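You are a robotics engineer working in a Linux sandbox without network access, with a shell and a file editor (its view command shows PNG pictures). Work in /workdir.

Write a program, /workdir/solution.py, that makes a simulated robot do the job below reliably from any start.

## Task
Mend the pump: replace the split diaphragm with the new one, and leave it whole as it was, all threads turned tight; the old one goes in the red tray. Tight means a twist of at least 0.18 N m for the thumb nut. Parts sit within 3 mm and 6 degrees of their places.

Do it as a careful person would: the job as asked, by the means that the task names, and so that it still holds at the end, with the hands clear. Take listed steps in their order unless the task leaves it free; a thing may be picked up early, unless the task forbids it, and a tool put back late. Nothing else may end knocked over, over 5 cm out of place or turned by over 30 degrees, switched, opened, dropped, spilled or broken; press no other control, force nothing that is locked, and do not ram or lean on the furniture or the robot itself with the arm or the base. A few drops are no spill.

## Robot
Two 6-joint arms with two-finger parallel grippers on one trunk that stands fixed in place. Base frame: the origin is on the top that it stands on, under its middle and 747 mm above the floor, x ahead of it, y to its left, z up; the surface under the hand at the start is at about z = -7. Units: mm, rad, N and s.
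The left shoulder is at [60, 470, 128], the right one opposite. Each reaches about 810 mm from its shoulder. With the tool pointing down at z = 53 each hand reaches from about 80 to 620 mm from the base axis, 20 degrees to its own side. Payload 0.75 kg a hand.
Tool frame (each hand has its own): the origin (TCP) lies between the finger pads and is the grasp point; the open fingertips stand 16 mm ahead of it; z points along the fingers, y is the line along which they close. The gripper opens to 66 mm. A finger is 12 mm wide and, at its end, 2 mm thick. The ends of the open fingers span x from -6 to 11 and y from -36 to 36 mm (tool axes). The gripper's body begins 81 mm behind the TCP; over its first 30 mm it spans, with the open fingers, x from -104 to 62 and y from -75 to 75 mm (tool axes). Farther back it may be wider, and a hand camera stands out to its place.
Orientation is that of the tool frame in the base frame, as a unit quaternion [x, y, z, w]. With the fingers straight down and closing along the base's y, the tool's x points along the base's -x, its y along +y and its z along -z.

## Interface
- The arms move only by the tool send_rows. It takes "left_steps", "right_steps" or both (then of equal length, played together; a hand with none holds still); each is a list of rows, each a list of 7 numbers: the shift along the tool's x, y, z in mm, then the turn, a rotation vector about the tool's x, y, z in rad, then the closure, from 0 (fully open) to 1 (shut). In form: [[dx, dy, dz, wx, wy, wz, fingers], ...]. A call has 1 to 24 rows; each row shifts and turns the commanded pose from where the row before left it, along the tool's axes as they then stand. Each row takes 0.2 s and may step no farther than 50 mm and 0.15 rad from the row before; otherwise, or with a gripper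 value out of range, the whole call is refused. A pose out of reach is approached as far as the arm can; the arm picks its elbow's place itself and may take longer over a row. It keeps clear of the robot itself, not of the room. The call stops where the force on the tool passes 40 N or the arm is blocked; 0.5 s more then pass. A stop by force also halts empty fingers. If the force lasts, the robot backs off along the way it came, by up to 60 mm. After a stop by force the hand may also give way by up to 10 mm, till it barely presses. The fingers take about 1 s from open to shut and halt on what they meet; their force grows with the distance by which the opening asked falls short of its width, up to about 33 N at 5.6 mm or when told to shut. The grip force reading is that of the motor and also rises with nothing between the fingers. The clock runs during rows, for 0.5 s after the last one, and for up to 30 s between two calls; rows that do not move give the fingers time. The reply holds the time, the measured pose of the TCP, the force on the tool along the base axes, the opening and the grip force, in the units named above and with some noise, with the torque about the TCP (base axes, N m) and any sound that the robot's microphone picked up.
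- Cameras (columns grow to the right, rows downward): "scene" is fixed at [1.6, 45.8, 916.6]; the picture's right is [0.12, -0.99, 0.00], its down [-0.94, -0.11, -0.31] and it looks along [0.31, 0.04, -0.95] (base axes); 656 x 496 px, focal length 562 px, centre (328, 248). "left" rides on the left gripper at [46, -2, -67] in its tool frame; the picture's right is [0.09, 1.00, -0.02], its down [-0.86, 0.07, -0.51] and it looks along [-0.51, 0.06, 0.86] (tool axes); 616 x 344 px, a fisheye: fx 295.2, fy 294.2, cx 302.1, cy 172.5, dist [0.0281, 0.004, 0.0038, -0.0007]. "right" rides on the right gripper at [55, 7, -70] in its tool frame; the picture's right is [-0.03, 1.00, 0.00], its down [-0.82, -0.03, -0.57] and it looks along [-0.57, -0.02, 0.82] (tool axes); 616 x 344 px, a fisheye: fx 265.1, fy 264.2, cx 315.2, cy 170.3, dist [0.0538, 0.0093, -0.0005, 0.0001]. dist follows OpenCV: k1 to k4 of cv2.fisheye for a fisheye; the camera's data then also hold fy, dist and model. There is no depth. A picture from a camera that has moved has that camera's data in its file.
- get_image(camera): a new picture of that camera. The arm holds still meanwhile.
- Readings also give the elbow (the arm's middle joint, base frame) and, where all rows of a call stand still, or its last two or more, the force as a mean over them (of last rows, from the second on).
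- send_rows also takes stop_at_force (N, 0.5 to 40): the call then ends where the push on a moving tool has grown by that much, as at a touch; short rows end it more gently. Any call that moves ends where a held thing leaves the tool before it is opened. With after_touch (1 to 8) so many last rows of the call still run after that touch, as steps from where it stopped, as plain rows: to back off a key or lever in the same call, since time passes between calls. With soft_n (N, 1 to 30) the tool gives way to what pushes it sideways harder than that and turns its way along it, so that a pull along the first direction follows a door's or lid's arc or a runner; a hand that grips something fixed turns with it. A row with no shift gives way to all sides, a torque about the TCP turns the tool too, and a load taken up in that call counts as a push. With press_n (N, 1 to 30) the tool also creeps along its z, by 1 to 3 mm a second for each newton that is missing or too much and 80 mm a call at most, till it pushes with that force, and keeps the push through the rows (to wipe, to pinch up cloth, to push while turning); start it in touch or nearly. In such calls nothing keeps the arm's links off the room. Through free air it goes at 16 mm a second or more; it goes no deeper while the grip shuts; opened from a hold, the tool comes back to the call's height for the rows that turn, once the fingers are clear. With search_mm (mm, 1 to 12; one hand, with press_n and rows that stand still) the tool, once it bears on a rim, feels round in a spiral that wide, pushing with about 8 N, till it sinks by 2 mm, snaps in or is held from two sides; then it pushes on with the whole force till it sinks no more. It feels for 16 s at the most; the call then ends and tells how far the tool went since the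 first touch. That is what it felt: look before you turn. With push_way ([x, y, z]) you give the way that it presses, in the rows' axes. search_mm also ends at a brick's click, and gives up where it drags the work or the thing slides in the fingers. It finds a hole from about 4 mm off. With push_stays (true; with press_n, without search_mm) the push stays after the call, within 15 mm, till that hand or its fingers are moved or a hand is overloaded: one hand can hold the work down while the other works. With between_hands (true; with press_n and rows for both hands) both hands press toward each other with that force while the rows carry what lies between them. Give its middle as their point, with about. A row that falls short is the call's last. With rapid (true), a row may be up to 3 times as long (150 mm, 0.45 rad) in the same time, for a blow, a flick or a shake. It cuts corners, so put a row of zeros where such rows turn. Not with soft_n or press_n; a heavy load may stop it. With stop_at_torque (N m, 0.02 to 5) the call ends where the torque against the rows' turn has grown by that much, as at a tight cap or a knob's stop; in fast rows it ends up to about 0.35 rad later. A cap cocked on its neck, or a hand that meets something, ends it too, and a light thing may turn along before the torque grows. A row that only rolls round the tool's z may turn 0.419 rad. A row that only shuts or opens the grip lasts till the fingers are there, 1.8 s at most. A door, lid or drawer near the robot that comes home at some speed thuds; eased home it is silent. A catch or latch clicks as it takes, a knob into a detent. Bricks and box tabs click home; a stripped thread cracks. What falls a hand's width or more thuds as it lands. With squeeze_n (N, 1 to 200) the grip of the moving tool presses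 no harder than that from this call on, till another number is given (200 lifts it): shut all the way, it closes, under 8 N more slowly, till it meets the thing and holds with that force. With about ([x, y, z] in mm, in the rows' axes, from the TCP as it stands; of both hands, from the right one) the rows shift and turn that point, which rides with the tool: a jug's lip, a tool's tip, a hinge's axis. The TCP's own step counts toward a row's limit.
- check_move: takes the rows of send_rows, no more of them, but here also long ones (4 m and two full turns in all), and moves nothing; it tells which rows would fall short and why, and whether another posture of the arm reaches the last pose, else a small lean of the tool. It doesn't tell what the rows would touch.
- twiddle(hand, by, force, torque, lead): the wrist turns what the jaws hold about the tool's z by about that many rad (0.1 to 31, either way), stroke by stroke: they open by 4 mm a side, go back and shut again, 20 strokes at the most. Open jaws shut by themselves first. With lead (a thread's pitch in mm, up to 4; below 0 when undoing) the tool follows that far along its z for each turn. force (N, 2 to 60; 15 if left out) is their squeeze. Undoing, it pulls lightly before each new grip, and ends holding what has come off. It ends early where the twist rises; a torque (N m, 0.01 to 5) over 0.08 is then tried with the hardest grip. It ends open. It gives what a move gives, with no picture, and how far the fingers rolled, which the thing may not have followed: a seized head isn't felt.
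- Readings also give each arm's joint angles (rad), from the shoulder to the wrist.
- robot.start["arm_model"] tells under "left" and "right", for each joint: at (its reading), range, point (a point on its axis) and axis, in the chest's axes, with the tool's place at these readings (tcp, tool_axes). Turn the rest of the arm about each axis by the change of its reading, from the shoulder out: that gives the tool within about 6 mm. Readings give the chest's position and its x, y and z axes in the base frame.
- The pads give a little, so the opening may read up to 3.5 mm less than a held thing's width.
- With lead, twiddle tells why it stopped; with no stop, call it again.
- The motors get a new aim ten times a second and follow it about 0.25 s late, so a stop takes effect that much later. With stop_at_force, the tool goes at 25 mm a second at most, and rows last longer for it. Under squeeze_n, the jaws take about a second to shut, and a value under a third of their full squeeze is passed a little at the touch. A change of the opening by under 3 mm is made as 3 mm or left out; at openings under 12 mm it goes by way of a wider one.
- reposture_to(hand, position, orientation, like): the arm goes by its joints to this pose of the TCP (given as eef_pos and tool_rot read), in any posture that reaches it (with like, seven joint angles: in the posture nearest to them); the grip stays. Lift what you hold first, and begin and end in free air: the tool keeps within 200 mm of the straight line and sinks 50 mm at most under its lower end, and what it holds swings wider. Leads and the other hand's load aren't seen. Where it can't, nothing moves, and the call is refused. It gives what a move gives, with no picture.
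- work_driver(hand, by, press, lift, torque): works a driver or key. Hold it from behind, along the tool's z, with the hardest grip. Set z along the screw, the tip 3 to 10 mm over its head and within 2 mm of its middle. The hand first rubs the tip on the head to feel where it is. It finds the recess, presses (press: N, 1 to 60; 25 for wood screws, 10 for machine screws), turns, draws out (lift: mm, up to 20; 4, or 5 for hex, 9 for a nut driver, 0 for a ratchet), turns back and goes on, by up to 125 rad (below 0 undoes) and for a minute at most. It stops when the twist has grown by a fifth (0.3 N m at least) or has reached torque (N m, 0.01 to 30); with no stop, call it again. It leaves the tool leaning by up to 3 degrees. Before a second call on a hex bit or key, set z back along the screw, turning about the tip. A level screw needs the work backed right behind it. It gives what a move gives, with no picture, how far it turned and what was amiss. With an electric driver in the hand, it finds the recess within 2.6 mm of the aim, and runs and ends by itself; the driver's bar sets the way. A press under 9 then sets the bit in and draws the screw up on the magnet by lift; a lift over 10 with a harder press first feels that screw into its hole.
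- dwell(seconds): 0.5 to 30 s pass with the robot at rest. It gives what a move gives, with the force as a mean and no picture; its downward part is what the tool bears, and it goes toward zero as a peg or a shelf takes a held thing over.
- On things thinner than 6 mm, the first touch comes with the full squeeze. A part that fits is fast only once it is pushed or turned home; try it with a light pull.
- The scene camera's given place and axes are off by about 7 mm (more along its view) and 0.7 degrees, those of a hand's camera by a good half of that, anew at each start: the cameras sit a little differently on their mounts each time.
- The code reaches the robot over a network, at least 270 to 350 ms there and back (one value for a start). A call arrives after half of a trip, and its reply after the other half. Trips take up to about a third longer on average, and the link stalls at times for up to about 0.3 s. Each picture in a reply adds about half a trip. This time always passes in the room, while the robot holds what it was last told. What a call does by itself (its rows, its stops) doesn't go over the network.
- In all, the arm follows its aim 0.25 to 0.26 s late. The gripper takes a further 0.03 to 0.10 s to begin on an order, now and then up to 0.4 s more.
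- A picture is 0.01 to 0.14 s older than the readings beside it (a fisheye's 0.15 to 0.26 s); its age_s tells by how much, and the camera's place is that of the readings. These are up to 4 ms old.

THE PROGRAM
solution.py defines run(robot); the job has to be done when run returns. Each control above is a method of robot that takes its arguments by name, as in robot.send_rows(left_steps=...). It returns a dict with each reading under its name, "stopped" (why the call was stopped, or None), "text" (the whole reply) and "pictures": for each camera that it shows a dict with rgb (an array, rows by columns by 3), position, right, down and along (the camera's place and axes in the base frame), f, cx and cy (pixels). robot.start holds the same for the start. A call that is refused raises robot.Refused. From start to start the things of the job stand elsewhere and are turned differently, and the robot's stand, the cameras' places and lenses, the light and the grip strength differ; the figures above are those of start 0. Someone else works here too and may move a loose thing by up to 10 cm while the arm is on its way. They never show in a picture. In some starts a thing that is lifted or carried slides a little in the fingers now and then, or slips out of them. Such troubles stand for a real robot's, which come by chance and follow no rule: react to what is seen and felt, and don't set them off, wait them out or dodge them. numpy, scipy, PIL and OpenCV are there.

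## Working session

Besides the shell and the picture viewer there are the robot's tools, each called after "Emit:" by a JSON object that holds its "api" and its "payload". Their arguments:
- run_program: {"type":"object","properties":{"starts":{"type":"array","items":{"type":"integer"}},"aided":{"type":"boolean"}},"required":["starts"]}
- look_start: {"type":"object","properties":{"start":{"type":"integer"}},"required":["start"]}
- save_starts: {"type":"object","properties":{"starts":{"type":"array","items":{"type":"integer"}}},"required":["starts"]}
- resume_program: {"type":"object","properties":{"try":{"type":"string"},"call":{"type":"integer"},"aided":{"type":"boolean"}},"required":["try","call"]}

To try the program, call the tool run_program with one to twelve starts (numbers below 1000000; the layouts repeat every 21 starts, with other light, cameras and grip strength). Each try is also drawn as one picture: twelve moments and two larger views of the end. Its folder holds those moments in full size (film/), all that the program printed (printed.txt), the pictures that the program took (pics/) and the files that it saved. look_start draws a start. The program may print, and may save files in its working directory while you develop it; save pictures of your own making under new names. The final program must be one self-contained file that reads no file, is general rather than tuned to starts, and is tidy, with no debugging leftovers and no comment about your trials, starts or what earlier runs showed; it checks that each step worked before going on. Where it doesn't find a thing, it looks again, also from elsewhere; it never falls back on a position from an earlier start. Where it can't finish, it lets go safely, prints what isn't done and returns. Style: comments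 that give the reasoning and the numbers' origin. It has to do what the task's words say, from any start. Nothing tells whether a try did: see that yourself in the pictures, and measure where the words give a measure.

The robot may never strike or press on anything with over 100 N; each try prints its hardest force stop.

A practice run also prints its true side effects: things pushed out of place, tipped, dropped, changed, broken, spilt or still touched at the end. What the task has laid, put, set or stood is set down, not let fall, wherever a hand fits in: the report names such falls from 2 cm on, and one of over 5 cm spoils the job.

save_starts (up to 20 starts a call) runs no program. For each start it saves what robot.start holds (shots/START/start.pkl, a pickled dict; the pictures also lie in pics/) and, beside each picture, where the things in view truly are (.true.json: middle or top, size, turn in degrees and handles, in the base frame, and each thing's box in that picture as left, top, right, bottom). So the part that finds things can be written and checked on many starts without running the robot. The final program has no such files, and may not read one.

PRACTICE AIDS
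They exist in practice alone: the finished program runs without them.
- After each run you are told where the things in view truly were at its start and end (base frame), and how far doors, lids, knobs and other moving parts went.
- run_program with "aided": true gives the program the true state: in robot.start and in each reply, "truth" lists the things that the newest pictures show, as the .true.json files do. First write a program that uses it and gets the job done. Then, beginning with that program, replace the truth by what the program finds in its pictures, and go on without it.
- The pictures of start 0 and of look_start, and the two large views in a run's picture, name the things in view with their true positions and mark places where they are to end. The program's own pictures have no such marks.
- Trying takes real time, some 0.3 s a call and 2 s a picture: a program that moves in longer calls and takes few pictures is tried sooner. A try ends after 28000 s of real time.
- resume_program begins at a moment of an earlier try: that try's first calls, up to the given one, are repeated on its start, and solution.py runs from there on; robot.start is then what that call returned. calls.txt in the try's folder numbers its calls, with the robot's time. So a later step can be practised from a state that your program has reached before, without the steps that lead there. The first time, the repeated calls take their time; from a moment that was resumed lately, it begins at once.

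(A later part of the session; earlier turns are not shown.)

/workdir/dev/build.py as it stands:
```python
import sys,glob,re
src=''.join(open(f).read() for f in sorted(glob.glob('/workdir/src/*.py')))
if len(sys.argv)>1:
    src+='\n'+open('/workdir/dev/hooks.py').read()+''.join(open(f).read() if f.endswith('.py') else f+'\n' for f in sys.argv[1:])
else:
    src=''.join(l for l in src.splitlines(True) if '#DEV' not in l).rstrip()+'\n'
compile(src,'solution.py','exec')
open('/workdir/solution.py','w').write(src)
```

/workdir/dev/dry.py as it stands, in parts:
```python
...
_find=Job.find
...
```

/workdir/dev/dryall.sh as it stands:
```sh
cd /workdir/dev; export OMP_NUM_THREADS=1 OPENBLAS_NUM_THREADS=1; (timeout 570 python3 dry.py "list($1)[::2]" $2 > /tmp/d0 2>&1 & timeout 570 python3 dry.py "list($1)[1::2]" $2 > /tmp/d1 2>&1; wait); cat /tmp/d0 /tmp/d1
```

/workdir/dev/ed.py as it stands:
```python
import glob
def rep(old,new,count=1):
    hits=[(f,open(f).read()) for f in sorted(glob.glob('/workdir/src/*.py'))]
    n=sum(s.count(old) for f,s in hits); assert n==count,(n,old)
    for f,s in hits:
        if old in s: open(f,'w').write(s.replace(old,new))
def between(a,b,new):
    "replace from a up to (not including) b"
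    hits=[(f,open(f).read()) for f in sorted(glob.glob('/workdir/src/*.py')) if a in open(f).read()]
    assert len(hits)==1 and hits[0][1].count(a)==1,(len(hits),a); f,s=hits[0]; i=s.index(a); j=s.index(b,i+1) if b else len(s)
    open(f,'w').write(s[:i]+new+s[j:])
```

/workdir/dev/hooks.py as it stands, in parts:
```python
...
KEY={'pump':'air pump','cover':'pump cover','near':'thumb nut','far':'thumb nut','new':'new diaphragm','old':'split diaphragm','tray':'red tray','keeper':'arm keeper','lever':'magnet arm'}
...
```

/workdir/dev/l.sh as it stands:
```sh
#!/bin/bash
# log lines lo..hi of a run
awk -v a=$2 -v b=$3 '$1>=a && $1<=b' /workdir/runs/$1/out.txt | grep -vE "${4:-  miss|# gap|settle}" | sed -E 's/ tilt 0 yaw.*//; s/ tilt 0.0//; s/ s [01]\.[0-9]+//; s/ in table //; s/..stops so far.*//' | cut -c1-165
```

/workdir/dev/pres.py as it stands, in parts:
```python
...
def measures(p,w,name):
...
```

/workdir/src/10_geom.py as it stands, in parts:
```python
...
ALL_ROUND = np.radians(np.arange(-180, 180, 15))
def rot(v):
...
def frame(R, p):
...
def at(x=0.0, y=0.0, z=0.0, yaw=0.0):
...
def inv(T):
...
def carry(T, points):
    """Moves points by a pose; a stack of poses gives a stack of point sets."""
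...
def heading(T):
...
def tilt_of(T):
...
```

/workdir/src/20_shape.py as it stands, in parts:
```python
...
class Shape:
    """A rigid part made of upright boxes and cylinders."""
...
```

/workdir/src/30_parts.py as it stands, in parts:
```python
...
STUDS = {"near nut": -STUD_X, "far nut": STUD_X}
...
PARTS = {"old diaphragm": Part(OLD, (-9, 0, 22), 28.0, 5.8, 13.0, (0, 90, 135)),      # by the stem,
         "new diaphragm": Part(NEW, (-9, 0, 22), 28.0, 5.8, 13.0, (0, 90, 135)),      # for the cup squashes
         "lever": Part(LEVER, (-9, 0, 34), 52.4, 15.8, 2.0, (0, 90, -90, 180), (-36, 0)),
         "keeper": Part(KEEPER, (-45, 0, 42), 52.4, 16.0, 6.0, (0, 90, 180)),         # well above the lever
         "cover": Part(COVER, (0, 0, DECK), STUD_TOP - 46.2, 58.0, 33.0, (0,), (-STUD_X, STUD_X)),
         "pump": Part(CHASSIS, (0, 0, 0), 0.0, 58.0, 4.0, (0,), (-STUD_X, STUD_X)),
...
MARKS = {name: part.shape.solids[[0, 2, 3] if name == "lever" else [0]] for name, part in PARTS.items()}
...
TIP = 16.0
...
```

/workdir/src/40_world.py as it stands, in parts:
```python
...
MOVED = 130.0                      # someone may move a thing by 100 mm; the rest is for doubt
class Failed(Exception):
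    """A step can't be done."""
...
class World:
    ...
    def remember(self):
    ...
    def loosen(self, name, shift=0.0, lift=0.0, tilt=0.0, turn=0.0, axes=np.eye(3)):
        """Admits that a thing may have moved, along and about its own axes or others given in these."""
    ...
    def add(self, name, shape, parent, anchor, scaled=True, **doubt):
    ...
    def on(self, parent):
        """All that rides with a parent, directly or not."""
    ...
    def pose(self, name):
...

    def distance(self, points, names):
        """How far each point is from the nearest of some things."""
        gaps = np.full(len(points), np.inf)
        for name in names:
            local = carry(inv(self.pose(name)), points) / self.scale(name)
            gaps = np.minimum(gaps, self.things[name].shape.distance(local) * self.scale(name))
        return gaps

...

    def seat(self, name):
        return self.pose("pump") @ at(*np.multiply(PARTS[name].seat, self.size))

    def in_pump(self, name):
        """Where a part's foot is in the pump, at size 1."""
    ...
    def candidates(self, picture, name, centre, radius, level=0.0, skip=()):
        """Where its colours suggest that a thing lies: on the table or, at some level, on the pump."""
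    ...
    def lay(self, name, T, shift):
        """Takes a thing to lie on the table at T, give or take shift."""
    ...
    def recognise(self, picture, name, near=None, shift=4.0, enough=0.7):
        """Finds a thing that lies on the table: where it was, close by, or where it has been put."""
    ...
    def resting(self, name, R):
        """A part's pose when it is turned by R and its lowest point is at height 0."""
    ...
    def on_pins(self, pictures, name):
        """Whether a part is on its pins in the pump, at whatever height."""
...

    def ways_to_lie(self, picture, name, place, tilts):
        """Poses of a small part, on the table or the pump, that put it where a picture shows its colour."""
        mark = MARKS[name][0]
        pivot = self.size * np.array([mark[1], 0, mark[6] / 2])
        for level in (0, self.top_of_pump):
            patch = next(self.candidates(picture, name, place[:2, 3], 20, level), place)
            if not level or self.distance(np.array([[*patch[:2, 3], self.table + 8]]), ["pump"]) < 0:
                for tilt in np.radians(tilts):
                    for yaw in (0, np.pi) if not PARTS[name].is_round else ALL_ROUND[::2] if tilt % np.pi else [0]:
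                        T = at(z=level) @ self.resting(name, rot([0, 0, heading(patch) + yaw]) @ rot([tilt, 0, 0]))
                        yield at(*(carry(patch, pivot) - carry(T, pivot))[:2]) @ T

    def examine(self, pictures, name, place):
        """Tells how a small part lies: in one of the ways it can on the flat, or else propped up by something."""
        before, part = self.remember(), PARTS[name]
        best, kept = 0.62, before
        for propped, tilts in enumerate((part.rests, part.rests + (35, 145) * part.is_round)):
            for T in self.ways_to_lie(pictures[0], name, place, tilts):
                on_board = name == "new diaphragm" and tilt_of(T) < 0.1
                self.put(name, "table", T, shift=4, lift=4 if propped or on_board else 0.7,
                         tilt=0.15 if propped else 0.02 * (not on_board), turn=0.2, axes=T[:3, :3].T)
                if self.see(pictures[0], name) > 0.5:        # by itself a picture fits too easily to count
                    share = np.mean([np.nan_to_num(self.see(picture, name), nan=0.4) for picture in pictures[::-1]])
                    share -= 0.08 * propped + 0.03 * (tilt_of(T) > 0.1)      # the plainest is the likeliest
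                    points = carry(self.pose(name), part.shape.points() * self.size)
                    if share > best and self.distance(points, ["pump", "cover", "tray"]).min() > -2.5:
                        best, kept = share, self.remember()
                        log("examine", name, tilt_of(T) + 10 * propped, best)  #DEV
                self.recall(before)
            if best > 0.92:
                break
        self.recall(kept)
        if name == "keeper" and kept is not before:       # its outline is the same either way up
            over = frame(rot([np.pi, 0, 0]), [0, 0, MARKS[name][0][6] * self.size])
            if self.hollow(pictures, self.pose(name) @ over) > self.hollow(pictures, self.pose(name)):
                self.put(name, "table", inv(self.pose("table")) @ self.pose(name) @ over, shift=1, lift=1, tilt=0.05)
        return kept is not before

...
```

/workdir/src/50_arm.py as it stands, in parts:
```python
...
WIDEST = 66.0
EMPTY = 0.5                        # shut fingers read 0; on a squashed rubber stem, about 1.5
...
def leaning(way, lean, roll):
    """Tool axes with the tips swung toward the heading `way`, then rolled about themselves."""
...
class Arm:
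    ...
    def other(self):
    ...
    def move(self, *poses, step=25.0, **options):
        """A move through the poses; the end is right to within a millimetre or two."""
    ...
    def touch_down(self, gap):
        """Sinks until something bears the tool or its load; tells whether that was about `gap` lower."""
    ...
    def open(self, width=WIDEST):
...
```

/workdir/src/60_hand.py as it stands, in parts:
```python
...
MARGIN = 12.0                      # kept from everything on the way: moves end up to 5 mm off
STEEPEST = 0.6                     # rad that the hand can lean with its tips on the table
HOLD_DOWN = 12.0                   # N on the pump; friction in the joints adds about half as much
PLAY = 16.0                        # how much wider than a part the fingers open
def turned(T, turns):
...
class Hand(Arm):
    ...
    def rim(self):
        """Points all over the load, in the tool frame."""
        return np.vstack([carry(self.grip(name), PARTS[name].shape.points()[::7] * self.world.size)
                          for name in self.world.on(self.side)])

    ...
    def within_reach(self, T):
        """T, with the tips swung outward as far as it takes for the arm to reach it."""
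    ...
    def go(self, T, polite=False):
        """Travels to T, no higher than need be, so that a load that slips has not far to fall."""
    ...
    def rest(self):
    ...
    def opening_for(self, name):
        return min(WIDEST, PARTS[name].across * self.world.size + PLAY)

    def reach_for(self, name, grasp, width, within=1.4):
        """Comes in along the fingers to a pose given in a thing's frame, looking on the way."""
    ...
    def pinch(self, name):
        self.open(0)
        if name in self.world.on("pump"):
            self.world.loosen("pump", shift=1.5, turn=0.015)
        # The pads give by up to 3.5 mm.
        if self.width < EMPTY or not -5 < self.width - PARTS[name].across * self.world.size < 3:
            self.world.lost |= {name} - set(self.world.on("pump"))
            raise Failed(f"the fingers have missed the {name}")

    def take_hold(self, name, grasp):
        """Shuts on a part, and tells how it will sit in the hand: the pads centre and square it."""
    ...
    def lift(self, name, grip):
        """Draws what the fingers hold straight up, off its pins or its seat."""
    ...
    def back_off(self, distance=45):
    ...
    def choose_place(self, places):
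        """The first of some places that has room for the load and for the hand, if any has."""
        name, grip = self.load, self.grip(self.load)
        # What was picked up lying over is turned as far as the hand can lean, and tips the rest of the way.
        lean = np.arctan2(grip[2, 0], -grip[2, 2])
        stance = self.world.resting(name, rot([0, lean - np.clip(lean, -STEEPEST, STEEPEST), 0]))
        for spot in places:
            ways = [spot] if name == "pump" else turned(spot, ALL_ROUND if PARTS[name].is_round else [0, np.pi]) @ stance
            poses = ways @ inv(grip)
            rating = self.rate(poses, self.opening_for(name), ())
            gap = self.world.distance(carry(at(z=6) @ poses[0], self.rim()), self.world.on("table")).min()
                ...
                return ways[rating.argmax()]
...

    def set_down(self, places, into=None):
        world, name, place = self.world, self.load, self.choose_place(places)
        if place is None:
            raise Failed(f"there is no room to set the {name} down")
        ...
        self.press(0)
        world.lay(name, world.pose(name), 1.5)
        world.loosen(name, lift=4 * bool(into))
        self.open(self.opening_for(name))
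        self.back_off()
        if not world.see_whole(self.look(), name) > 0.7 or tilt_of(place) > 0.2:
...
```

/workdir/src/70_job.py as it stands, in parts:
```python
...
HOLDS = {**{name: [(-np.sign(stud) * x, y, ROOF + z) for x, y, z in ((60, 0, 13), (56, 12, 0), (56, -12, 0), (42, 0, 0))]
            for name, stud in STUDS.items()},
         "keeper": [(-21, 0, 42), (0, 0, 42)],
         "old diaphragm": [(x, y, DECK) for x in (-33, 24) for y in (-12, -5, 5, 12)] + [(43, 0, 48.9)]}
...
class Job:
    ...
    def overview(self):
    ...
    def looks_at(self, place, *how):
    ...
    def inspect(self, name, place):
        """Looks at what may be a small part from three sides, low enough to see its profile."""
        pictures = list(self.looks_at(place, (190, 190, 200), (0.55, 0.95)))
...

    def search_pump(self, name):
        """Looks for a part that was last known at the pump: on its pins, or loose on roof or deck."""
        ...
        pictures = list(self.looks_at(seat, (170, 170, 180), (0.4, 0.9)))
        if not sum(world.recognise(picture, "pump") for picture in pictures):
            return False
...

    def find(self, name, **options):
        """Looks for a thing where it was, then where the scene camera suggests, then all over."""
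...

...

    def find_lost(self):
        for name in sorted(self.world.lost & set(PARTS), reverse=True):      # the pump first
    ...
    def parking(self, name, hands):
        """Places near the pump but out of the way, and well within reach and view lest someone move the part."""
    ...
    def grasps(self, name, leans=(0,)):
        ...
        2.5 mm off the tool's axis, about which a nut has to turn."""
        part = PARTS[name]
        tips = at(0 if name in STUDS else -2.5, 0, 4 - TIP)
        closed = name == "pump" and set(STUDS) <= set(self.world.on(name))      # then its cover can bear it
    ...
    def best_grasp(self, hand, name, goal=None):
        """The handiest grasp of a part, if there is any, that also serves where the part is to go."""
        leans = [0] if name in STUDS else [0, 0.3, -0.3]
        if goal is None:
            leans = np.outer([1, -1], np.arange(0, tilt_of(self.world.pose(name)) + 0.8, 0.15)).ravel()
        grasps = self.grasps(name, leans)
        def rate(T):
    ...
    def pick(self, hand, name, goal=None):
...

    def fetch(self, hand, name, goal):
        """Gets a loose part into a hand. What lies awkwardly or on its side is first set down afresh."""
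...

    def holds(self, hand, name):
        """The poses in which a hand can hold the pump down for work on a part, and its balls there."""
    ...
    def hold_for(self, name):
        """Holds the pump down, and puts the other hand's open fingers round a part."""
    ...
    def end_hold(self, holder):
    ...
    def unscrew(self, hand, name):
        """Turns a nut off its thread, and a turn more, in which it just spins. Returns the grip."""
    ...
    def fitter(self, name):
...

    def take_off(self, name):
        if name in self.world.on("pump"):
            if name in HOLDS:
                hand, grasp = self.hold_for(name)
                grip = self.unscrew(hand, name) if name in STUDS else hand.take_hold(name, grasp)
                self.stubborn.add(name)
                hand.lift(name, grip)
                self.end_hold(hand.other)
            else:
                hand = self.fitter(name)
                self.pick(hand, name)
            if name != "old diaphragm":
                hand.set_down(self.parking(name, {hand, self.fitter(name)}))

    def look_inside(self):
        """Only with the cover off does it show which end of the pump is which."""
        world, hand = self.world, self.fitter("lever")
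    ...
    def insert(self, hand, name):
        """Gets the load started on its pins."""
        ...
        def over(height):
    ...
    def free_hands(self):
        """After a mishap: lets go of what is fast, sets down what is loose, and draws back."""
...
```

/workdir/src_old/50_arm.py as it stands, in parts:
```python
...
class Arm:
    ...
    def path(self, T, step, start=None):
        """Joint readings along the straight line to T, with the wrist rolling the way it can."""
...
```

```bash
cd /workdir && python3 - <<'E'
import sys; sys.path.insert(0,'dev')
from ed import *
rep('''    def seat(self, name):
''','''    def is_overturned(self, name):
        return tilt_of(self.pose(name)) > 0.9

    def part(self, name):
        """A part's measures. An overturned diaphragm lies on its stem, so it is gripped by its cup."""
        by_cup = "diaphragm" in name and self.is_overturned(name)
        return PARTS[name]._replace(across=28.8, tips=1.2) if by_cup else PARTS[name]

    def seat(self, name):
''')
rep("        return min(WIDEST, PARTS[name].across * self.world.size + PLAY)","        return min(WIDEST, self.world.part(name).across * self.world.size + PLAY)")
rep('''        # The pads give by up to 3.5 mm.
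        if self.width < EMPTY or not -5 < self.width - PARTS[name].across * self.world.size < 3:
''','''        give = np.inf if "diaphragm" in name else 5       # rubber squashes; the pads give by up to 3.5 mm
        if self.width < EMPTY or not -give < self.width - self.world.part(name).across * self.world.size < 3:
''')
rep('''        world.lay(name, world.pose(name), 1.5)
        world.loosen(name, lift=4 * bool(into))
        self.open(self.opening_for(name))
''','''        self.open(max(width, self.width + PLAY))
        world.lay(name, world.pose(name), 1.5)
        world.loosen(name, lift=4 * bool(into))
''')
rep('''        world, name, place = self.world, self.load, self.choose_place(places)
''','''        world, name, place, width = self.world, self.load, self.choose_place(places), self.opening_for(self.load)
''')
rep('''        part = PARTS[name]
        tips = at(0 if''','''        part = self.world.part(name)
        tips = at(0 if''')
rep('''        leans = [0] if name in STUDS else [0, 0.3, -0.3]
        if goal is None:
''','''        if self.world.is_overturned(name) and (goal is not None or not PARTS[name].is_round):
            return None
        leans = [0] if name in STUDS else [0, 0.3, -0.3]
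        if goal is None:
''')
between("    def fetch(self","    def holds(self",'''    def drag(self, name):
        """Drags the shut fingertips over the top of a part. That draws it toward open table, and rolls an
        overturned lever onto its next face."""
        world, T = self.world, self.world.pose(name)
        points = carry(T, Shape(MARKS[name][:1]).points() * world.size)
        top = np.r_[points.mean(0)[:2], points[:, 2].max()]
        ways = np.c_[np.cos(ALL_ROUND), np.sin(ALL_ROUND), 0 * ALL_ROUND]
        merit = np.minimum(world.distance(points.mean(0) + 30 * ways, set(world.on("table")) - {name}), 30)
        if name == "lever" and world.is_overturned(name):
            merit -= 99 * abs(ways @ T[:3, 0]) + 8 * ways @ T[:3, 2]
        way = ways[merit.argmax()]
        poses = np.array([frame(leaning(yaw, lean, roll), top + 2 * way) @ at(-3, 0, -TIP)
                          for yaw in ALL_ROUND[::2] for lean in (0, 0.3, 0.6) for roll in ALL_ROUND[::3]])
        for hand in self.hands:
            rating = hand.rate(poses, 0, [name]) + hand.rate(at(*30 * way) @ poses, 0, [name]) + abs(poses[:, :3, 1] @ way)
            if rating.max() > -np.inf:
                hand.other.rest()
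                hand.reach_for(name, inv(T) @ at(z=5) @ poses[rating.argmax()], 0)
                hand.touch_down(5)
                hand.move(at(*30 * way[:2], -4) @ hand.pose, step=2, learn=0)
                hand.back_off()
                return world.lost.add(name)
        raise Failed(f"no hand can get at the {name}")

    def park(self, name, hand):
        """Sets a loose part down afresh, within reach of a hand; tells whether it could be gripped."""
        helper = next((helper for helper in (hand, hand.other) if self.best_grasp(helper, name) is not None), None)
        if helper:
            self.pick(helper, name)
            helper.set_down(self.parking(name, {hand, helper}))
        return bool(helper)

    def fetch(self, hand, name, goal):
        """Gets a loose part into a hand. What lies awkwardly or overturned is first put right."""
        for _ in range(5):
            if self.best_grasp(hand, name, goal) is not None:
                break
            if not self.park(name, hand):
                self.drag(name)
            self.find_lost()
        self.pick(hand, name, goal)

''')
between("    def take_off(self","    def look_inside",'''    def take_off(self, name):
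        world = self.world
        if name in HOLDS and name in world.on("pump"):
            hand, grasp = self.hold_for(name)
            grip = self.unscrew(hand, name) if name in STUDS else hand.take_hold(name, grasp)
            self.stubborn.add(name)
            hand.lift(name, grip)
            self.end_hold(hand.other)
            if name != "old diaphragm":
                hand.set_down(self.parking(name, {hand, self.fitter(name)}))
        elif world.distance(world.points(name), ["pump"] + list(set(world.on("pump")) - {name})).min() < 25:
            # It sits loose in the pump, or has fallen where it is in the way.
            if not self.park(name, self.fitter(name)) and name in world.on("pump"):
                raise Failed(f"no hand can get at the {name}")

''')
rep('''    def distance(self, points, names):
''','''    def points(self, name):
        return carry(self.pose(name), PARTS[name].shape.points() * self.size)

    def distance(self, points, names):
''')
rep('''                    points = carry(self.pose(name), part.shape.points() * self.size)
                    if share > best and self.distance(points, ''','''                    if share > best and self.distance(self.points(name), ''')
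rep('''        return np.vstack([carry(self.grip(name), PARTS[name].shape.points()[::7] * self.world.size)
                          for name in self.world.on(self.side)])''','''        return carry(inv(self.pose), np.vstack([self.world.points(name)[::7] for name in self.world.on(self.side)]))''')
E
bash dev/l.sh 058_start441 324 340 "  miss|# gap|settle" | cut -c1-150 | head -50; for s in 441 444 445 446 448 450 454; do echo $s $(grep "## STEP" runs/058_start$s/out.txt | awk '{print $4":"$1}'); done
```

```text
324 # DROP cover True from [223.  35.  74.] pump [ 0.  1. 84.] -> [([5.0, 4.0, 39.0], 5)]
325 658.3s l open<go 2 [222.6  33.4 120.1] F [ 0.3 -1.6 -3.1] Mz -0.01 w 0.0   
325 # FAILED the cover slipped out of the fingers
326 660.7s l move<back_off 8 [220.9  32.6 180.3] F [ 1.4 -4.1 -2.6] Mz -0.01 w 0.0   
327 662.7s l open<looks_at 2 [220.7  32.8 180.3] F [ 0.4 -0.7 -1.8] Mz -0.03 w 66.0   
328 664.6s l go<views 5 [216.7  46.7 115.6] F [ 3.3 -8.7  0. ] Mz -0.03 w 66.0   
330 667.8s l go<views 9 [207.7   9.6 110.3] F [-2.5 14.9 -4.2] Mz -0.07 w 66.0   
332 670.7s l go<views 8 [187.4  47.7 117.2] F [ 1.4 -9.5  0.7] Mz 0.1 w 66.0   
333    see pump 0.34 |u| 2.2 at [222.1  35.4  -5.3] yaw -75.0 | err [-4.4  3.8  1. ]
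333    see pump 0.31 |u| 0.9 at [222.1  35.4  -5.3] yaw -75.0 | err [-4.4  3.8  1. ]
333    see pump 0.45 |u| 1.4 at [222.1  35.4  -5.3] yaw -75.0 | err [-4.4  3.8  1. ]
333    see pump 0.44 |u| 0.7 at [222.1  35.4  -5.3] yaw -75.0 | err [-4.4  3.8  1. ]
333    see pump 0.22 |u| 4.3 at [222.1  35.4  -5.3] yaw -75.0 | err [-4.4  3.8  1. ]
333    see pump 0.31 |u| 2.1 at [222.1  35.4  -5.3] yaw -75.0 | err [-4.4  3.8  1. ]
334 682.8s l go<views 7 [218.7  33.9 153.3] F [-3.7  7.4 -2.6] Mz 0.02 w 66.0   
335    see cover 0.35 |u| 3.4 at [222.2  35.8  -5.3] yaw -74.5 | err [ -4.8   3.8 -16.1] tilt 5 yaw -75.0
335    see cover 0.37 |u| 1.4 at [222.2  35.8  -5.3] yaw -74.5 | err [ -4.8   3.8 -16.1] tilt 5 yaw -75.0
335 # search 0.58 [226.2  35.8] -78.47
335    see cover 0.36 |u| 1.3 at [226.2  35.8  -5.3] yaw -78.5 | err [ -0.8   3.8 -16.1] tilt 5 yaw -75.0
335 # search 0.46 [234.2  11.8] -78.47
335    see cover 0.33 |u| 3.6 at [234.2  11.8  -5.3] yaw -78.5 | err [  7.2 -20.2 -16.1] tilt 5 yaw -75.0
335 # search 0.43 [222.2  61.8] -78.47
335    see cover 0.31 |u| 3.1 at [222.2  61.8  -5.3] yaw -78.5 | err [ -4.8  29.8 -16.1] tilt 5 yaw -75.0
336 686.8s l go<views 9 [216.5 -12.6 194.6] F [-5.1 17.9 -8.1] Mz -0.02 w 66.0   
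337    see cover 0.44 |u| 2.8 at [222.2  35.8  -5.3] yaw -74.5 | err [ -4.8   3.8 -16.1] tilt 5 yaw -75.0
337    see cover 0.45 |u| 1.0 at [222.2  35.8  -5.3] yaw -74.5 | err [ -4.8   3.8 -16.1] tilt 5 yaw -75.0
337 # search 0.62 [226.2  47.8] -74.47
337    see cover 0.48 |u| 2.1 at [226.2  47.8  -5.3] yaw -74.5 | err [ -0.8  15.8 -16.1] tilt 5 yaw -75.0
337 # search 0.48 [234.2  23.8] -78.47
337    see cover 0.48 |u| 4.0 at [234.2  23.8  -5.3] yaw -78.5 | err [  7.2  -8.2 -16.1] tilt 5 yaw -75.0
337 # search 0.48 [252.2  41.8] -74.47
337    see cover 0.34 |u| 3.6 at [252.2  41.8  -5.3] yaw -74.5 | err [ 25.2   9.8 -16.1] tilt 5 yaw -75.0
338 693.2s l go<rest 21 [262.4 579.  236.2] F [4.  0.2 2.7] Mz -0.01 w 66.0   
339 # search 0.6 [218.  44.] -78.47
339 # search 0.54 [ -18. -362.] 1.53
339 # search 0.53 [   8. -362.] 1.53
340 699.3s l go<views 20 [215.3  48.3 153.9] F [-2.9  8.1 -2.7] Mz 0.05 w 66.0   
441 0:0 1:24 2:51 3:210 4:307 5:343
444 0:0 1:24 2:51 3:141 4:221 5:243 6:246 7:282 8:308 9:331
445 0:0 1:24 2:52 3:165 4:239 5:268 6:271 7:305 8:330 9:354
446 0:0 1:24 2:70 3:181 4:278 5:300 6:303 7:337 8:358 9:382
448 0:0 1:24 2:50 3:168 4:325 5:349 6:352 7:406 8:426 9:449 10:469 11:507 12:1002
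450 0:0 1:24 2:50 3:143 4:229 5:260 6:263 7:318 8:343 9:366
454 0:0 1:24 2:51 3:125 4:242 5:264 6:267 7:300 8:322 9:346 10:363
```

```bash
cd /workdir && python3 - <<'E'
import sys; sys.path.insert(0,'dev')
from ed import *
between("        if not sum(world.recognise(picture, \"pump\")","    def find(self",'''        if name != "cover" and not sum(world.recognise(picture, "pump") for picture in pictures):
            return False
        places = list(world.candidates(pictures[0], name, seat[:2, 3], 80, world.top_of_pump))
        return world.on_pins(pictures, name) or any(self.inspect(name, T) for T in places)

''')
rep('for yaw in (0, np.pi) if not PARTS[name].is_round else ALL_ROUND[::2]','for yaw in (0, np.pi) if name == "lever" else ALL_ROUND[::2]')
E
cat > dev/p_drop2.py <<'E'
# development only: drops one part again and again over/near the pump, and has it fetched each time
PART='lever'; ROUNDS=5
def truth_of(hand,name):
    r=hand.robot.get_image(camera='scene'); tr=r.get('truth') or []; r=hand.robot.get_image(camera=hand.side); tr=tr+(r.get('truth') or [])
    t={(*t['centre'],t['tilt']) for t in tr if t['name']==KEY[name.split()[0]]}
    return [(carry(inv(hand.world.pose('pump')),u[:3]).round().tolist(),u[3]) for u in t][:2]
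def steps(job):
    rng=np.random.default_rng(int(time.time())); out=[]
    def drop(name):
        hand=next(h for h in job.hands if h.load); w=job.world; a=rng.uniform(0,6.3); r=rng.uniform(20,80)
        spot=carry(w.pose('pump'),[r*1.5*np.cos(a),r*np.sin(a),84*w.size])
        try: hand.go(hand.within_reach(at(*(spot-w.pose(name)[:3,3]))@hand.pose))
        except Failed: pass
        f=w.in_pump(name); hand.open(hand.width+7); say('# DROP',name,f.round(),'->',truth_of(hand,name))
        try: hand.open(0)
        except Failed: pass
        w.lost.add(name); job.free_hands()
    def get(name): job.fitter(name).other.rest(); job.fetch(job.fitter(name),name,job.world.seat(name)); say('# GOT',name,truth_of(job.fitter(name),name))
    for k,name in enumerate(PLAN):
        out+=[(f'get {k}',partial(get,name))]*(k==0 or PLAN[k-1]!=name)+[(f'drop {k}',partial(drop,name)),(f'regain {k}',partial(get,name))]
        if PLAN[k+1:k+2]!=[name]: out+=[(f'park {k}',lambda name=name: job.fitter(name).load and job.fitter(name).set_down(job.parking(name,[job.fitter(name)])))]
    return _steps(job)[:FROM]+out
_steps=Job.steps; Job.steps=steps
FROM=10; PLAN=['new diaphragm']*4+['lever']*5
_say=say
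def say(*a):
    _say(*a)
    if 'nowhere' in str(a[-1]): raise Halt
def print(*a,**k):
    import builtins
    if k: builtins.print(*a,**k)
E
bash dev/dryall.sh "[0,8]"; python3 dev/build.py "MAXFAIL=14" dev/p_drop2.py; for s in 420 423 427 434 439; do echo $s $(grep "## STEP 10" runs/057_start$s/out.txt | awk '{print $4":"$1}'); done
```

```text
0 [220.  36.] -74 n:l51/2.6^5 f:r13/6.0^8 k:l27@0^5 o:l22@40^8 n:l36/2.9^5 f:r50/3.4^5 537 147 61s
8 [336. 320.] -94 MOVE[200. 108.]-160 n:l41/3.9^5 f:r16/5.8^8 k:l24@0^8 o:r18@-31^5 n:l38/4.2^5 f:r26/3.7^5 MOVE[336. 320.]-94 577 162 54s
420 10:409
423 10:383
427 10:366
434 10:351
439 10:380
```

Emit:
{"api": "resume_program", "payload": {"try": "057_start434", "call": 351, "aided": true}}

```text
start 434: the program ran to its end; ended at 3674 s after 1123 calls; force stops 0; side effects: none; picture: runs/059_start434/film.png
truly, at the start (base frame, mm): air pump middle [226.0, 153.0, 36.0], turned -14.0 degrees; pump cover middle [232.0, 151.0, 37.0], turned -14.0 degrees; new diaphragm middle [317.0, 283.0, 11.0], turned 115.0 degrees; thumb nut middle [165.0, 169.0, 70.0], turned 167.0 degrees; thumb nut middle [299.0, 134.0, 70.0], turned 175.0 degrees; scrap top [301.0, -56.0, 4.0], turned -102.0 degrees; red tray middle [301.0, -56.0, 10.0], turned -102.0 degrees; air pump leaflet middle [491.0, 198.0, 133.0], turned -86.0 degrees; spares board middle [198.0, 357.0, 4.0], turned -141.0 degrees; orange towel middle [343.0, 593.0, 21.0], its own corners [[250.0, 604.0, 1.0], [290.0, 513.0, 1.0], [357.0, 473.0, 3.0], [437.0, 666.0, 1.0]], 23% lying open; teal t-shirt middle [316.0, -387.0, 35.0], its own corners (two of the hem, then the upper outer ends) [[339.0, -448.0, 1.0], [293.0, -396.0, 1.0],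 [329.0, -282.0, 1.0], [355.0, -364.0, 1.0]], the middle of its top edge [338.0, -372.0, 77.0], 17% lying open
truly, at the end (base frame, mm): air pump middle [225.0, 151.0, 36.0], turned -15.0 degrees; magnet arm middle [309.0, 170.0, 31.0], turned -145.0 degrees; pump cover middle [59.0, 133.0, 25.0], turned -44.0 degrees; new diaphragm middle [273.0, 241.0, 11.0], turned 122.0 degrees; arm keeper middle [235.0, 277.0, 7.0], turned 135.0 degrees; thumb nut middle [147.0, 38.0, 7.0], turned -145.0 degrees; thumb nut middle [76.0, 228.0, 7.0], turned -165.0 degrees; split diaphragm middle [309.0, -63.0, 15.0], turned 19.0 degrees; scrap top [301.0, -56.0, 4.0], turned -102.0 degrees; orange towel middle [343.0, 593.0, 21.0], its own corners [[250.0, 604.0, 1.0], [290.0, 513.0, 1.0], [357.0, 473.0, 3.0], [437.0, 666.0, 1.0]], 23% lying open; spares board middle [198.0, 356.0, 4.0], turned -141.0 degrees; teal t-shirt middle [318.0, -389.0, 31.0], its own corners (two of the hem, then the upper outer ends) [[339.0, -448.0, 1.0], [293.0, -396.0, 1.0], [329.0, -282.0, 1.0], [355.0, -364.0, 1.0]], the middle of its top edge [346.0, -373.0, 68.0], 17% lying open; temple leaflet middle [290.0, -943.0, 133.0], turned -91.0 degrees; air pump leaflet middle [491.0, 198.0, 133.0], turned -86.0 degrees
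```

```bash
cd /workdir; grep -hE "DROP|FAILED|GOT|<drag.*|pinch|Halt" runs/059_start434/out.txt | sed -E 's/ F \[.*Mz \S+//' | cut -c1-150
```

```text
360 826.1s l open<pinch 2 [319.3 278.4  27.8] w 1.6   
365 # GOT new diaphragm [([51.0, 157.0, 37.0], 1)]
369 # DROP new diaphragm [13. 18. 82.] -> [([86.0, 130.0, 10.0], 135), ([84.0, 128.0, 10.0], 135)]
409 929.2s l move<drag 18 [310.5 252.9  24.6] w 0.0   
426 965.0s l open<pinch 2 [335.1 243.6  25.2] w 14.3   
455 1029.8s l open<pinch 2 [296.6 306.7  23.1] w 14.3   
481 1088.2s l open<pinch 2 [310.  360.6  24.3] w 14.0   
507 1134.9s l open<pinch 2 [279.5 221.2  23.1] w 14.0   
526 # FAILED the left hand can't get at the new diaphragm
540 1199.8s l open<pinch 2 [290.2 316.2  22.9] w 14.0   
566 1248.3s l open<pinch 2 [285.  374.8  28.7] w 1.9   
571 # GOT new diaphragm [([-11.0, 236.0, 39.0], 1)]
575 # DROP new diaphragm [ 56. -13.  77.] -> [([97.0, -91.0, 13.0], 0)]
618 1373.9s l open<pinch 2 [289.5  30.   27. ] w 1.9   
623 # GOT new diaphragm [([97.0, -89.0, 40.0], 0)]
627 # DROP new diaphragm [-32. -60.  81.] -> [([-35.0, -51.0, 13.0], 0)]
649 1427.2s l open<pinch 2 [175.2 105.8  26.5] w 1.9   
654 # GOT new diaphragm [([-35.0, -56.0, 40.0], 0)]
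658 # DROP new diaphragm [-46. -66.  80.] -> [([-56.0, -62.0, 11.0], 134)]
683 1496.1s l open<pinch 2 [157.9  97.9  23.7] w 14.3   
714 1571.4s l open<pinch 2 [270.5 343.7  18.4] w 14.3   
741 1623.1s l open<pinch 2 [275.4 209.7  21.2] w 14.0   
768 1679.1s l open<pinch 2 [292.2 285.3  23.5] w 14.3   
794 1735.3s l open<pinch 2 [280.7 268.9  23.4] w 14.0   
820 1786.3s l open<pinch 2 [294.7 362.6  28.8] w 1.9   
825 # GOT new diaphragm [([4.0, 227.0, 39.0], 1)]
842 1822.0s l open<pinch 2 [191.8  19.3  15. ] w 15.7   
847 # GOT lever [([10.0, -127.0, 35.0], 1)]
851 # DROP lever [63. 48. 82.] -> [([73.0, 43.0, 33.0], 137)]
1474 # FAILED the lever is nowhere to be seen
```

```bash
cd /workdir && bash dev/l.sh 059_start434 424 470 "  miss|# gap|settle|search|examine" | grep -vE "^4(4[0-9]) +see" | sed -E 's/ F \[.*Mz \S+//' | cut -c1-150 | head -60; ls runs/059_start434/ov | sed -n '25,50p' | tr '\n' ' '
```

```text
426 965.0s l open<pinch 2 [335.1 243.6  25.2] w 14.3   
427 968.1s l move<lift 11 [334.7 243.   48.2] w 14.3   
428    see new diaphragm 0.19 |u| 0.3 at [332.3 247.1  40.1] yaw 117.4 tilt 135.2 in left [5.1 0.  8.5] | err [-2.1 -3.9 -0.9] tilt 134 yaw -16.0
428    see new diaphragm 0.29 |u| 2.5 at [332.3 247.1  40.1] yaw 117.4 tilt 135.2 in left [5.1 0.  8.5] | err [-2.1 -3.9 -0.9] tilt 134 yaw -16.0
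428    see new diaphragm 0.26 |u| 0.6 at [332.3 247.1  40.1] yaw 117.4 tilt 135.2 in left [5.1 0.  8.5] | err [-2.1 -3.9 -0.9] tilt 134 yaw -16.0
430 972.7s l go<set_down 11 [286.6 324.6  56.4] w 14.3   
431    see new diaphragm 0.13 |u| 0.3 at [287.1 324.2  46.6] yaw 116.1 tilt 102.8 in left [5.1 0.  8.5] | err [-0.3 -2.3 -0.9] tilt 102 yaw 15.0
431    see new diaphragm 0.23 |u| 0.5 at [287.1 324.2  46.6] yaw 116.1 tilt 102.8 in left [5.1 0.  8.5] | err [-0.3 -2.3 -0.9] tilt 102 yaw 15.0
431    see new diaphragm 0.23 |u| 0.6 at [287.1 324.2  46.6] yaw 116.1 tilt 102.8 in left [5.1 0.  8.5] | err [-0.3 -2.3 -0.9] tilt 102 yaw 15.0
431 # place [284.  324.   15.5] 0.0
432 975.5s l move<set_down 5 [284.6 325.9  30.4] w 14.3   
433 977.3s l sink<touch_down 5 [283.4 326.6  25.9] w 14.3   
434 979.2s l sink<touch_down 5 [283.8 326.4  25. ] w 14.3   
434 # ground -0.42
435 981.1s l press<set_down 5 [285.8 326.5  26.5] w 14.3   
436 982.8s l open<set_down 2 [285.4 327.   25.9] w 45.1   
437 985.0s l move<back_off 7 [272.9 345.8  64.1] w 45.1   
438    see new diaphragm 0.29 |u| 2.4 at [285.6 326.6   1.7] yaw 121.5 | err [-9.4 13.6  4. ] tilt 134 yaw -14.0
439 987.3s l open<looks_at 2 [272.1 347.   63.5] w 65.9   
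440 989.4s l go<views 6 [279.2 369.7 123.2] w 65.9   
442 994.9s l go<views 20 [323.3 304.9 123.6] w 65.9   
444 998.7s l go<views 12 [282.3 397.1 119.7] w 65.9   
446 1010.4s l open<reach_for 2 [282.2 396.9 119.7] w 45.1   
447 1015.3s l go<reach_for 20 [316.1 277.1  80.8] w 45.1   
449 1018.0s l move<reach_for 6 [302.3 300.   38.2] w 45.1   
450    see new diaphragm 0.92 |u| 0.9 at [290.3 317.2  16.5] yaw 30.6 tilt 134.1 | err [-0.6 -2.8 -0.3] tilt 134 yaw -14.0
451 1020.6s l move<reach_for 6 [297.  308.4  21.9] w 45.1   
455 1029.8s l open<pinch 2 [296.6 306.7  23.1] w 14.3   
456 1032.9s l move<lift 11 [296.2 306.5  45.2] w 14.3   
457    see new diaphragm 0.10 |u| 0.1 at [290.2 316.7  38.9] yaw 120.7 tilt 134.6 in left [ 7.1  0.  11.8] | err [-0.8 -3.2  0. ] tilt 135 yaw -13.0
457    see new diaphragm 0.21 |u| 0.8 at [290.2 316.7  38.9] yaw 120.7 tilt 134.6 in left [ 7.1  0.  11.8] | err [-0.8 -3.2  0. ] tilt 135 yaw -13.0
457    see new diaphragm 0.43 |u| 1.9 at [290.2 316.7  38.9] yaw 120.7 tilt 134.6 in left [ 7.1  0.  11.8] | err [-0.8 -3.2  0. ] tilt 135 yaw -13.0
459 1038.9s l go<set_down 18 [283.8 373.5  55.9] w 14.3   
460    see new diaphragm 0.10 |u| 0.2 at [284.4 373.1  42.1] yaw -42.0 tilt 68.9 in left [ 7.1  0.  11.8] | err [-0.2 -2.3 -1.8] tilt 68 yaw 75.0
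460    see new diaphragm 0.17 |u| 0.7 at [284.4 373.1  42.1] yaw -42.0 tilt 68.9 in left [ 7.1  0.  11.8] | err [-0.2 -2.3 -1.8] tilt 68 yaw 75.0
460    see new diaphragm 0.18 |u| 0.8 at [284.4 373.1  42.1] yaw -42.0 tilt 68.9 in left [ 7.1  0.  11.8] | err [-0.2 -2.3 -1.8] tilt 68 yaw 75.0
460 # place [284.  372.   12.4] 0.0
461 1041.6s l move<set_down 5 [285.2 373.6  32. ] w 14.3   
462 1043.5s l sink<touch_down 5 [282.8 375.3  25.8] w 14.3   
463 1045.4s l sink<touch_down 5 [283.3 375.7  25.7] w 14.3   
463 # ground -0.51
464 1047.3s l press<set_down 5 [284.1 376.2  26. ] w 14.3   
465 1049.0s l open<set_down 2 [284.2 376.2  26. ] w 45.1   
466 1051.3s l move<back_off 7 [266.6 391.6  64.8] w 45.1   
467    see new diaphragm 0.38 |u| 3.7 at [284.5 375.8   1.7] yaw -44.2 | err [-23.5  10.8   3.9] tilt 134 yaw 27.0
468 1053.7s l open<looks_at 2 [266.8 391.3  65. ] w 65.9   
469 1056.2s l go<views 8 [297.6 414.8 125.2] w 65.9   
0429.jpg 0431.jpg 0438.jpg 0441.jpg 0443.jpg 0445.jpg 0448.jpg 0450.jpg 0457.jpg 0458.jpg 0460.jpg 0467.jpg 0470.jpg 0472.jpg 0474.jpg 0477.jpg 0479.jpg 0483.jpg 0484.jpg 0486.jpg 0493.jpg 0496.jpg 0498.jpg 0500.jpg 0503.jpg 0505.jpg 
```

```bash
cd /workdir && bash dev/l.sh 059_start434 851 880 "  miss|# gap|settle|see lever" | sed -E 's/ F \[.*Mz \S+//' | cut -c1-110 | head -40; python3 dev/mont.py view/a.jpg 3 0.35 $(ls runs/059_start434/ov/08{5,6}*.jpg | head -6)
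```

```text
851 # DROP lever [63. 48. 82.] -> [([73.0, 43.0, 33.0], 137)]
852 1836.1s l open<drop 2 [300.5 175.6  99.7] w 0.0   
853 1838.6s l move<back_off 8 [301.5 175.7 159. ] w 0.0   
853 ## STEP 22 regain 4 t 1838.6 cpu 152
854 1840.6s l open<looks_at 2 [301.3 175.9 159. ] w 65.9   
855 1842.3s l go<views 4 [225.9 159.1 142.9] w 65.9   
857 1846.6s l go<views 14 [221.4 137.1 145.4] w 65.9   
859 1849.6s l go<views 7 [243.8  93.8 133.7] w 65.9   
860    see pump 0.87 |u| 0.7 at [226.8 149.1  -2.1] yaw -16.1 | err [-4.1 -0.2 -1.7]
860    see pump 0.88 |u| 1.8 at [226.8 149.   -2. ] yaw -16.0 | err [-4.1 -0.3 -1.7]
860    see pump 0.86 |u| 0.7 at [226.8 149.   -2. ] yaw -16.1 | err [-4.1 -0.3 -1.7]
860 # search 0.35 [157.9 139.6] -301.21
860 # search 0.3 [223.9 169.6] -41.21
860 # search 0.27 [185.9 167.6] -177.21
860 # on pins lever 0.65 [62.7 47.7  0. ]
861 1854.2s l go<views 6 [170.4  96.5 118.4] w 65.9   
863 1858.9s l go<views 16 [185.  168.5 125.3] w 65.9   
865 1863.2s l go<views 14 [153.  186.8 133.6] w 65.9   
866 # search 0.28 [143.9 127.6] -281.21
866 # search 0.28 [143.9 127.6] -281.21
867 1869.3s l go<views 4 [210.4 210.6 124.2] w 65.9   
869 1872.6s l go<views 8 [261.8 193.7 121.3] w 65.9   
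871 1878.5s l go<views 22 [252.1 128.5 129.4] w 65.9   
872 # search 0.21 [231.9 185.6] -9.21
872 # search 0.41 [217.9 171.6] -165.21
872 # search 0.21 [231.9 185.6] -9.21
872 # search 0.41 [217.9 171.6] -165.21
873 1886.8s l go<views 4 [204.9 126.7 117. ] w 65.9   
875 1890.7s l go<views 12 [209.5 199.6 125.8] w 65.9   
877 1894.9s l go<views 14 [177.4 215.2 132.8] w 65.9   
879 1902.9s l go<views 5 [282.  214.1 120.5] w 65.9   
```

View /workdir/view/a.jpg

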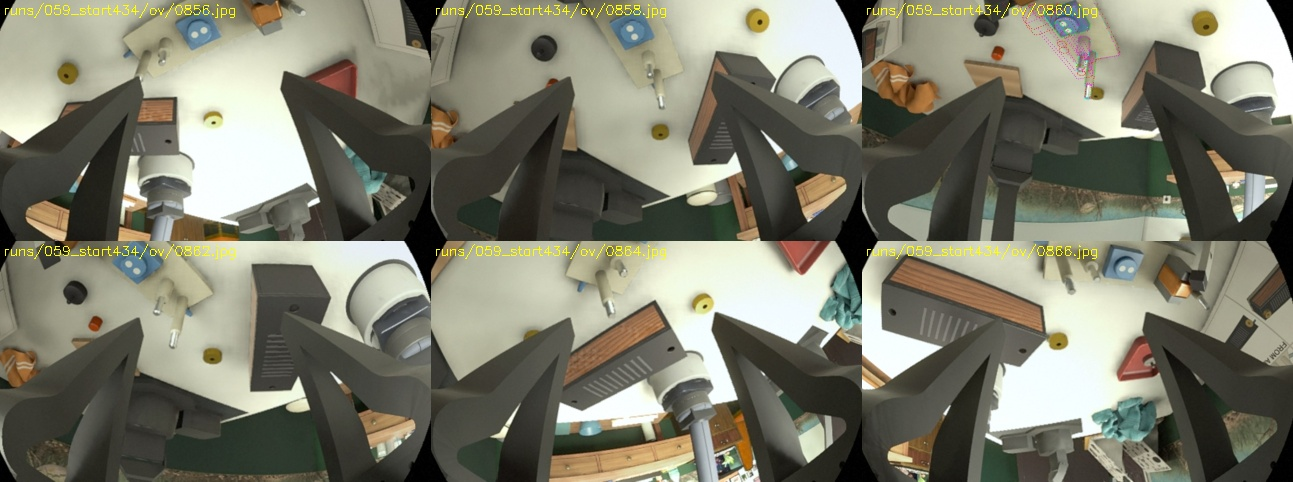

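```bash
cd /workdir && python3 - <<'E'
import sys; sys.path.insert(0,'dev')
from ed import *
between("    def search_pump(self","    def find_lost(self",'''    def is_on_pins(self, name):
        """Looks whether a part has stayed on its pins, or fallen back onto them."""
        pictures = list(self.looks_at(self.world.seat(name), (170, 170, 180), (0.4, 0.9)))
        seen = name == "cover" or sum(self.world.recognise(picture, "pump") for picture in pictures)
        return bool(seen and pictures) and self.world.on_pins(pictures, name)

    def find(self, name, **options):
        """Looks for a thing where it was, then where the scene camera suggests, then all over."""
        world, was, tried = self.world, self.world.pose(name), []
        is_small = name not in ("pump", "cover", "tray")
        at_pump = name not in ("pump", "tray") and world.distance(was[None, :3, 3], ["pump"])[0] < 60

        def places():
            yield was
            for hand in self.hands:
                hand.rest()
            yield from list(world.candidates(self.overview(), name, (300, 100), 900))
            yield from (at(x, y) for x in (200, 370, 20) for y in (130, -100, 300, -260, 480))

        def shows(picture, place):
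            if not is_small:
                return world.recognise(picture, name, place, **options)
            fresh = list(world.candidates(picture, name, place[:2, 3], 2 * MOVED, skip=tried))      # it may roll far
            if at_pump and place is was:
                fresh += world.candidates(picture, name, world.pose("pump")[:2, 3], 90, world.top_of_pump, tried + fresh)
            tried.extend(fresh)
            return any(self.inspect(name, T) for T in fresh)

        found = (at_pump and self.is_on_pins(name) or (is_small or at_pump) and self.inspect(name, was)
                 or any(shows(picture, place) for place in places() for picture in self.looks_at(place, (220, 270))))
        if found or name in world.on("pump"):             # what is nowhere else has not left the pump
            world.lost.discard(name)
        if not found:
            raise Failed(f"the {name} is nowhere to be seen")

''')
between("        # What was picked up lying over is turned","            poses = ways @ inv(grip)",'''        # What was picked up lying over is turned as far as the hand can lean, and tips the rest of the way.
        lean = np.arctan2(grip[2, 0], -grip[2, 2])
        tilts = sorted({lean - np.clip(lean, -most, most) for most in STEEPEST + np.arange(0, 0.5, 0.15)}, key=abs)
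        for spot, tilt in ((spot, tilt) for spot in places for tilt in tilts):
            stance = self.world.resting(name, rot([0, tilt, 0]))
            ways = [spot] if name == "pump" else turned(spot, ALL_ROUND if PARTS[name].is_round else [0, np.pi]) @ stance
''')
rep("STEEPEST = 0.6                     # rad that the hand can lean with its tips on the table","STEEPEST = 0.6                     # rad that the hand can always lean with its tips on the table")
between("    def ways_to_lie(self","                on_board = name ==",'''    def ways_to_lie(self, picture, name, place, propped):
        """Poses of a part, on the table or the pump, that put it where a picture shows its colour."""
        part, mark = PARTS[name], MARKS[name][0]
        pivot = self.size * np.array([mark[1], 0, mark[6] / 2])
        turns = [rot([0, 0, yaw]) @ rot([0, pitch, 0]) @ rot([roll, 0, 0])
                 for roll in np.radians(part.rests + (35, 145) * (propped and part.is_round))
                 for pitch in (0,) + (0.6, -0.6) * (propped and name == "lever")
                 for yaw in ((0, np.pi) if name == "lever" else ALL_ROUND[::2] if roll % np.pi else (0,))]
        for level in (0, self.top_of_pump):
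            patch = next(self.candidates(picture, name, place[:2, 3], 20, level), place)
            if not level or self.distance(np.array([[*patch[:2, 3], self.table + 8]]), ["pump"]) < 0:
                for T in (at(z=level, yaw=heading(patch)) @ self.resting(name, R) for R in turns):
                    yield at(*(carry(patch, pivot) - carry(T, pivot))[:2]) @ T

    def examine(self, pictures, name, place):
        """Tells how a part lies: in one of the ways it can on the flat, or else propped up by something."""
        before = self.remember()
        best, kept = 0.62, before
        for propped in (False, True):
            for T in self.ways_to_lie(pictures[0], name, place, propped):
''')
rep('"""Looks at what may be a small part from three sides','"""Looks at what may be a part from three sides')
rep('["pump", "cover", "tray"]).min() > -2.5','{"pump", "cover", "tray"} - {name}).min() > -2.5')
E
sed -i "s/^FROM=10; PLAN=.*/FROM=10; PLAN=['new diaphragm']*2+['lever']*5/" dev/p_drop2.py; cat >> dev/p_drop2.py <<'E'
_inspect=Job.inspect; _find=Job.find; COUNT=[0]
def inspect(s,*a):
    COUNT[0]+=1
    if COUNT[0]>14: say('# FAILED','nowhere')
    return _inspect(s,*a)
def find(s,*a,**k): COUNT[0]=0; return _find(s,*a,**k)
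Job.inspect,Job.find=inspect,find
E
bash dev/dryall.sh "[0]"; cd dev; OMP_NUM_THREADS=1 python3 exrun.py "c['truth'] and c['truth']['tilt']>0" 2>&1 | cut -c1-70 | grep -E "XX|lever|Error"; cd ..; python3 dev/build.py "MAXFAIL=14" dev/p_drop2.py
```

```text
0 [220.  36.] -74 n:l51/2.6^5 f:r13/6.0^8 k:l27@0^5 o:l22@40^8 n:l36/2.9^5 f:r50/3.4^5 537 147 61s
XX 058_444 359 old diap L 70 -> 43 dz 3 90:.71 135p:.80 35p:.95 35p:.9
XX 058_444 370 old diap L 70 -> 46 dz 2 135p:.78 35p:.89 35p:.99 div .
XX 058_445 447 old diap L 134 -> None  div .5
XX 058_445 459 old diap L 134 -> None  div .5
XX 058_445 469 old diap L 134 -> 4 dz -16 0p:.65 div .4
XX 058_445 383 old diap L 135 -> None  div .5
XX 058_445 397 old diap L 135 -> None  div .5
XX 058_444 308 lever L 90 -> None  div .5
   058_445 330 lever L 90 -> 89 dz 1 90:.81 div .4
   058_448 620 lever  175 -> 179 dz 3 0:.71 90:.76 180:.80 div 1.1
   058_448 627 lever  175 -> 179 dz 3 0:.64 90:.67 90:.75 180:.86 div 
   058_448 653 lever  175 -> 179 dz 4 90:.63 180:.82 div .9
```

Emit:
{"api": "resume_program", "payload": {"try": "057_start434", "call": 351, "aided": true}}

```text
start 434: the program ran to its end; ended at 2058 s after 533 calls; force stops 0; side effects: none; picture: runs/060_start434/film.png
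truly, at the start (base frame, mm): air pump middle [226.0, 153.0, 36.0], turned -14.0 degrees; pump cover middle [232.0, 151.0, 37.0], turned -14.0 degrees; new diaphragm middle [317.0, 283.0, 11.0], turned 115.0 degrees; thumb nut middle [165.0, 169.0, 70.0], turned 167.0 degrees; thumb nut middle [299.0, 134.0, 70.0], turned 175.0 degrees; scrap top [301.0, -56.0, 4.0], turned -102.0 degrees; red tray middle [301.0, -56.0, 10.0], turned -102.0 degrees; air pump leaflet middle [491.0, 198.0, 133.0], turned -86.0 degrees; spares board middle [198.0, 357.0, 4.0], turned -141.0 degrees; orange towel middle [343.0, 593.0, 21.0], its own corners [[250.0, 604.0, 1.0], [290.0, 513.0, 1.0], [357.0, 473.0, 3.0], [437.0, 666.0, 1.0]], 23% lying open; teal t-shirt middle [316.0, -387.0, 35.0], its own corners (two of the hem, then the upper outer ends) [[339.0, -448.0, 1.0], [293.0, -396.0, 1.0], [329.0, -282.0, 1.0], [355.0, -364.0, 1.0]], the middle of its top edge [338.0, -372.0, 77.0], 17% lying open
truly, at the end (base frame, mm): air pump middle [225.0, 151.0, 36.0], turned -15.0 degrees; magnet arm middle [161.0, 86.0, 9.0], turned -35.0 degrees; pump cover middle [56.0, 131.0, 25.0], turned -46.0 degrees; new diaphragm middle [279.0, 245.0, 11.0], turned -150.0 degrees; arm keeper middle [243.0, 272.0, 7.0], turned 140.0 degrees; thumb nut middle [147.0, 38.0, 7.0], turned -145.0 degrees; thumb nut middle [76.0, 228.0, 7.0], turned -165.0 degrees; split diaphragm middle [309.0, -63.0, 15.0], turned 19.0 degrees; scrap top [301.0, -56.0, 4.0], turned -102.0 degrees; red tray middle [301.0, -56.0, 10.0], turned -102.0 degrees; teal t-shirt middle [316.0, -387.0, 35.0], its own corners (two of the hem, then the upper outer ends) [[339.0, -448.0, 1.0], [293.0, -396.0, 1.0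], [329.0, -282.0, 1.0], [355.0, -364.0, 1.0]], the middle of its top edge [338.0, -372.0, 77.0], 17% lying open; air pump leaflet middle [491.0, 198.0, 133.0], turned -86.0 degrees; spares board middle [198.0, 357.0, 4.0], turned -141.0 degrees; temple leaflet middle [290.0, -943.0, 133.0], turned -91.0 degrees
```

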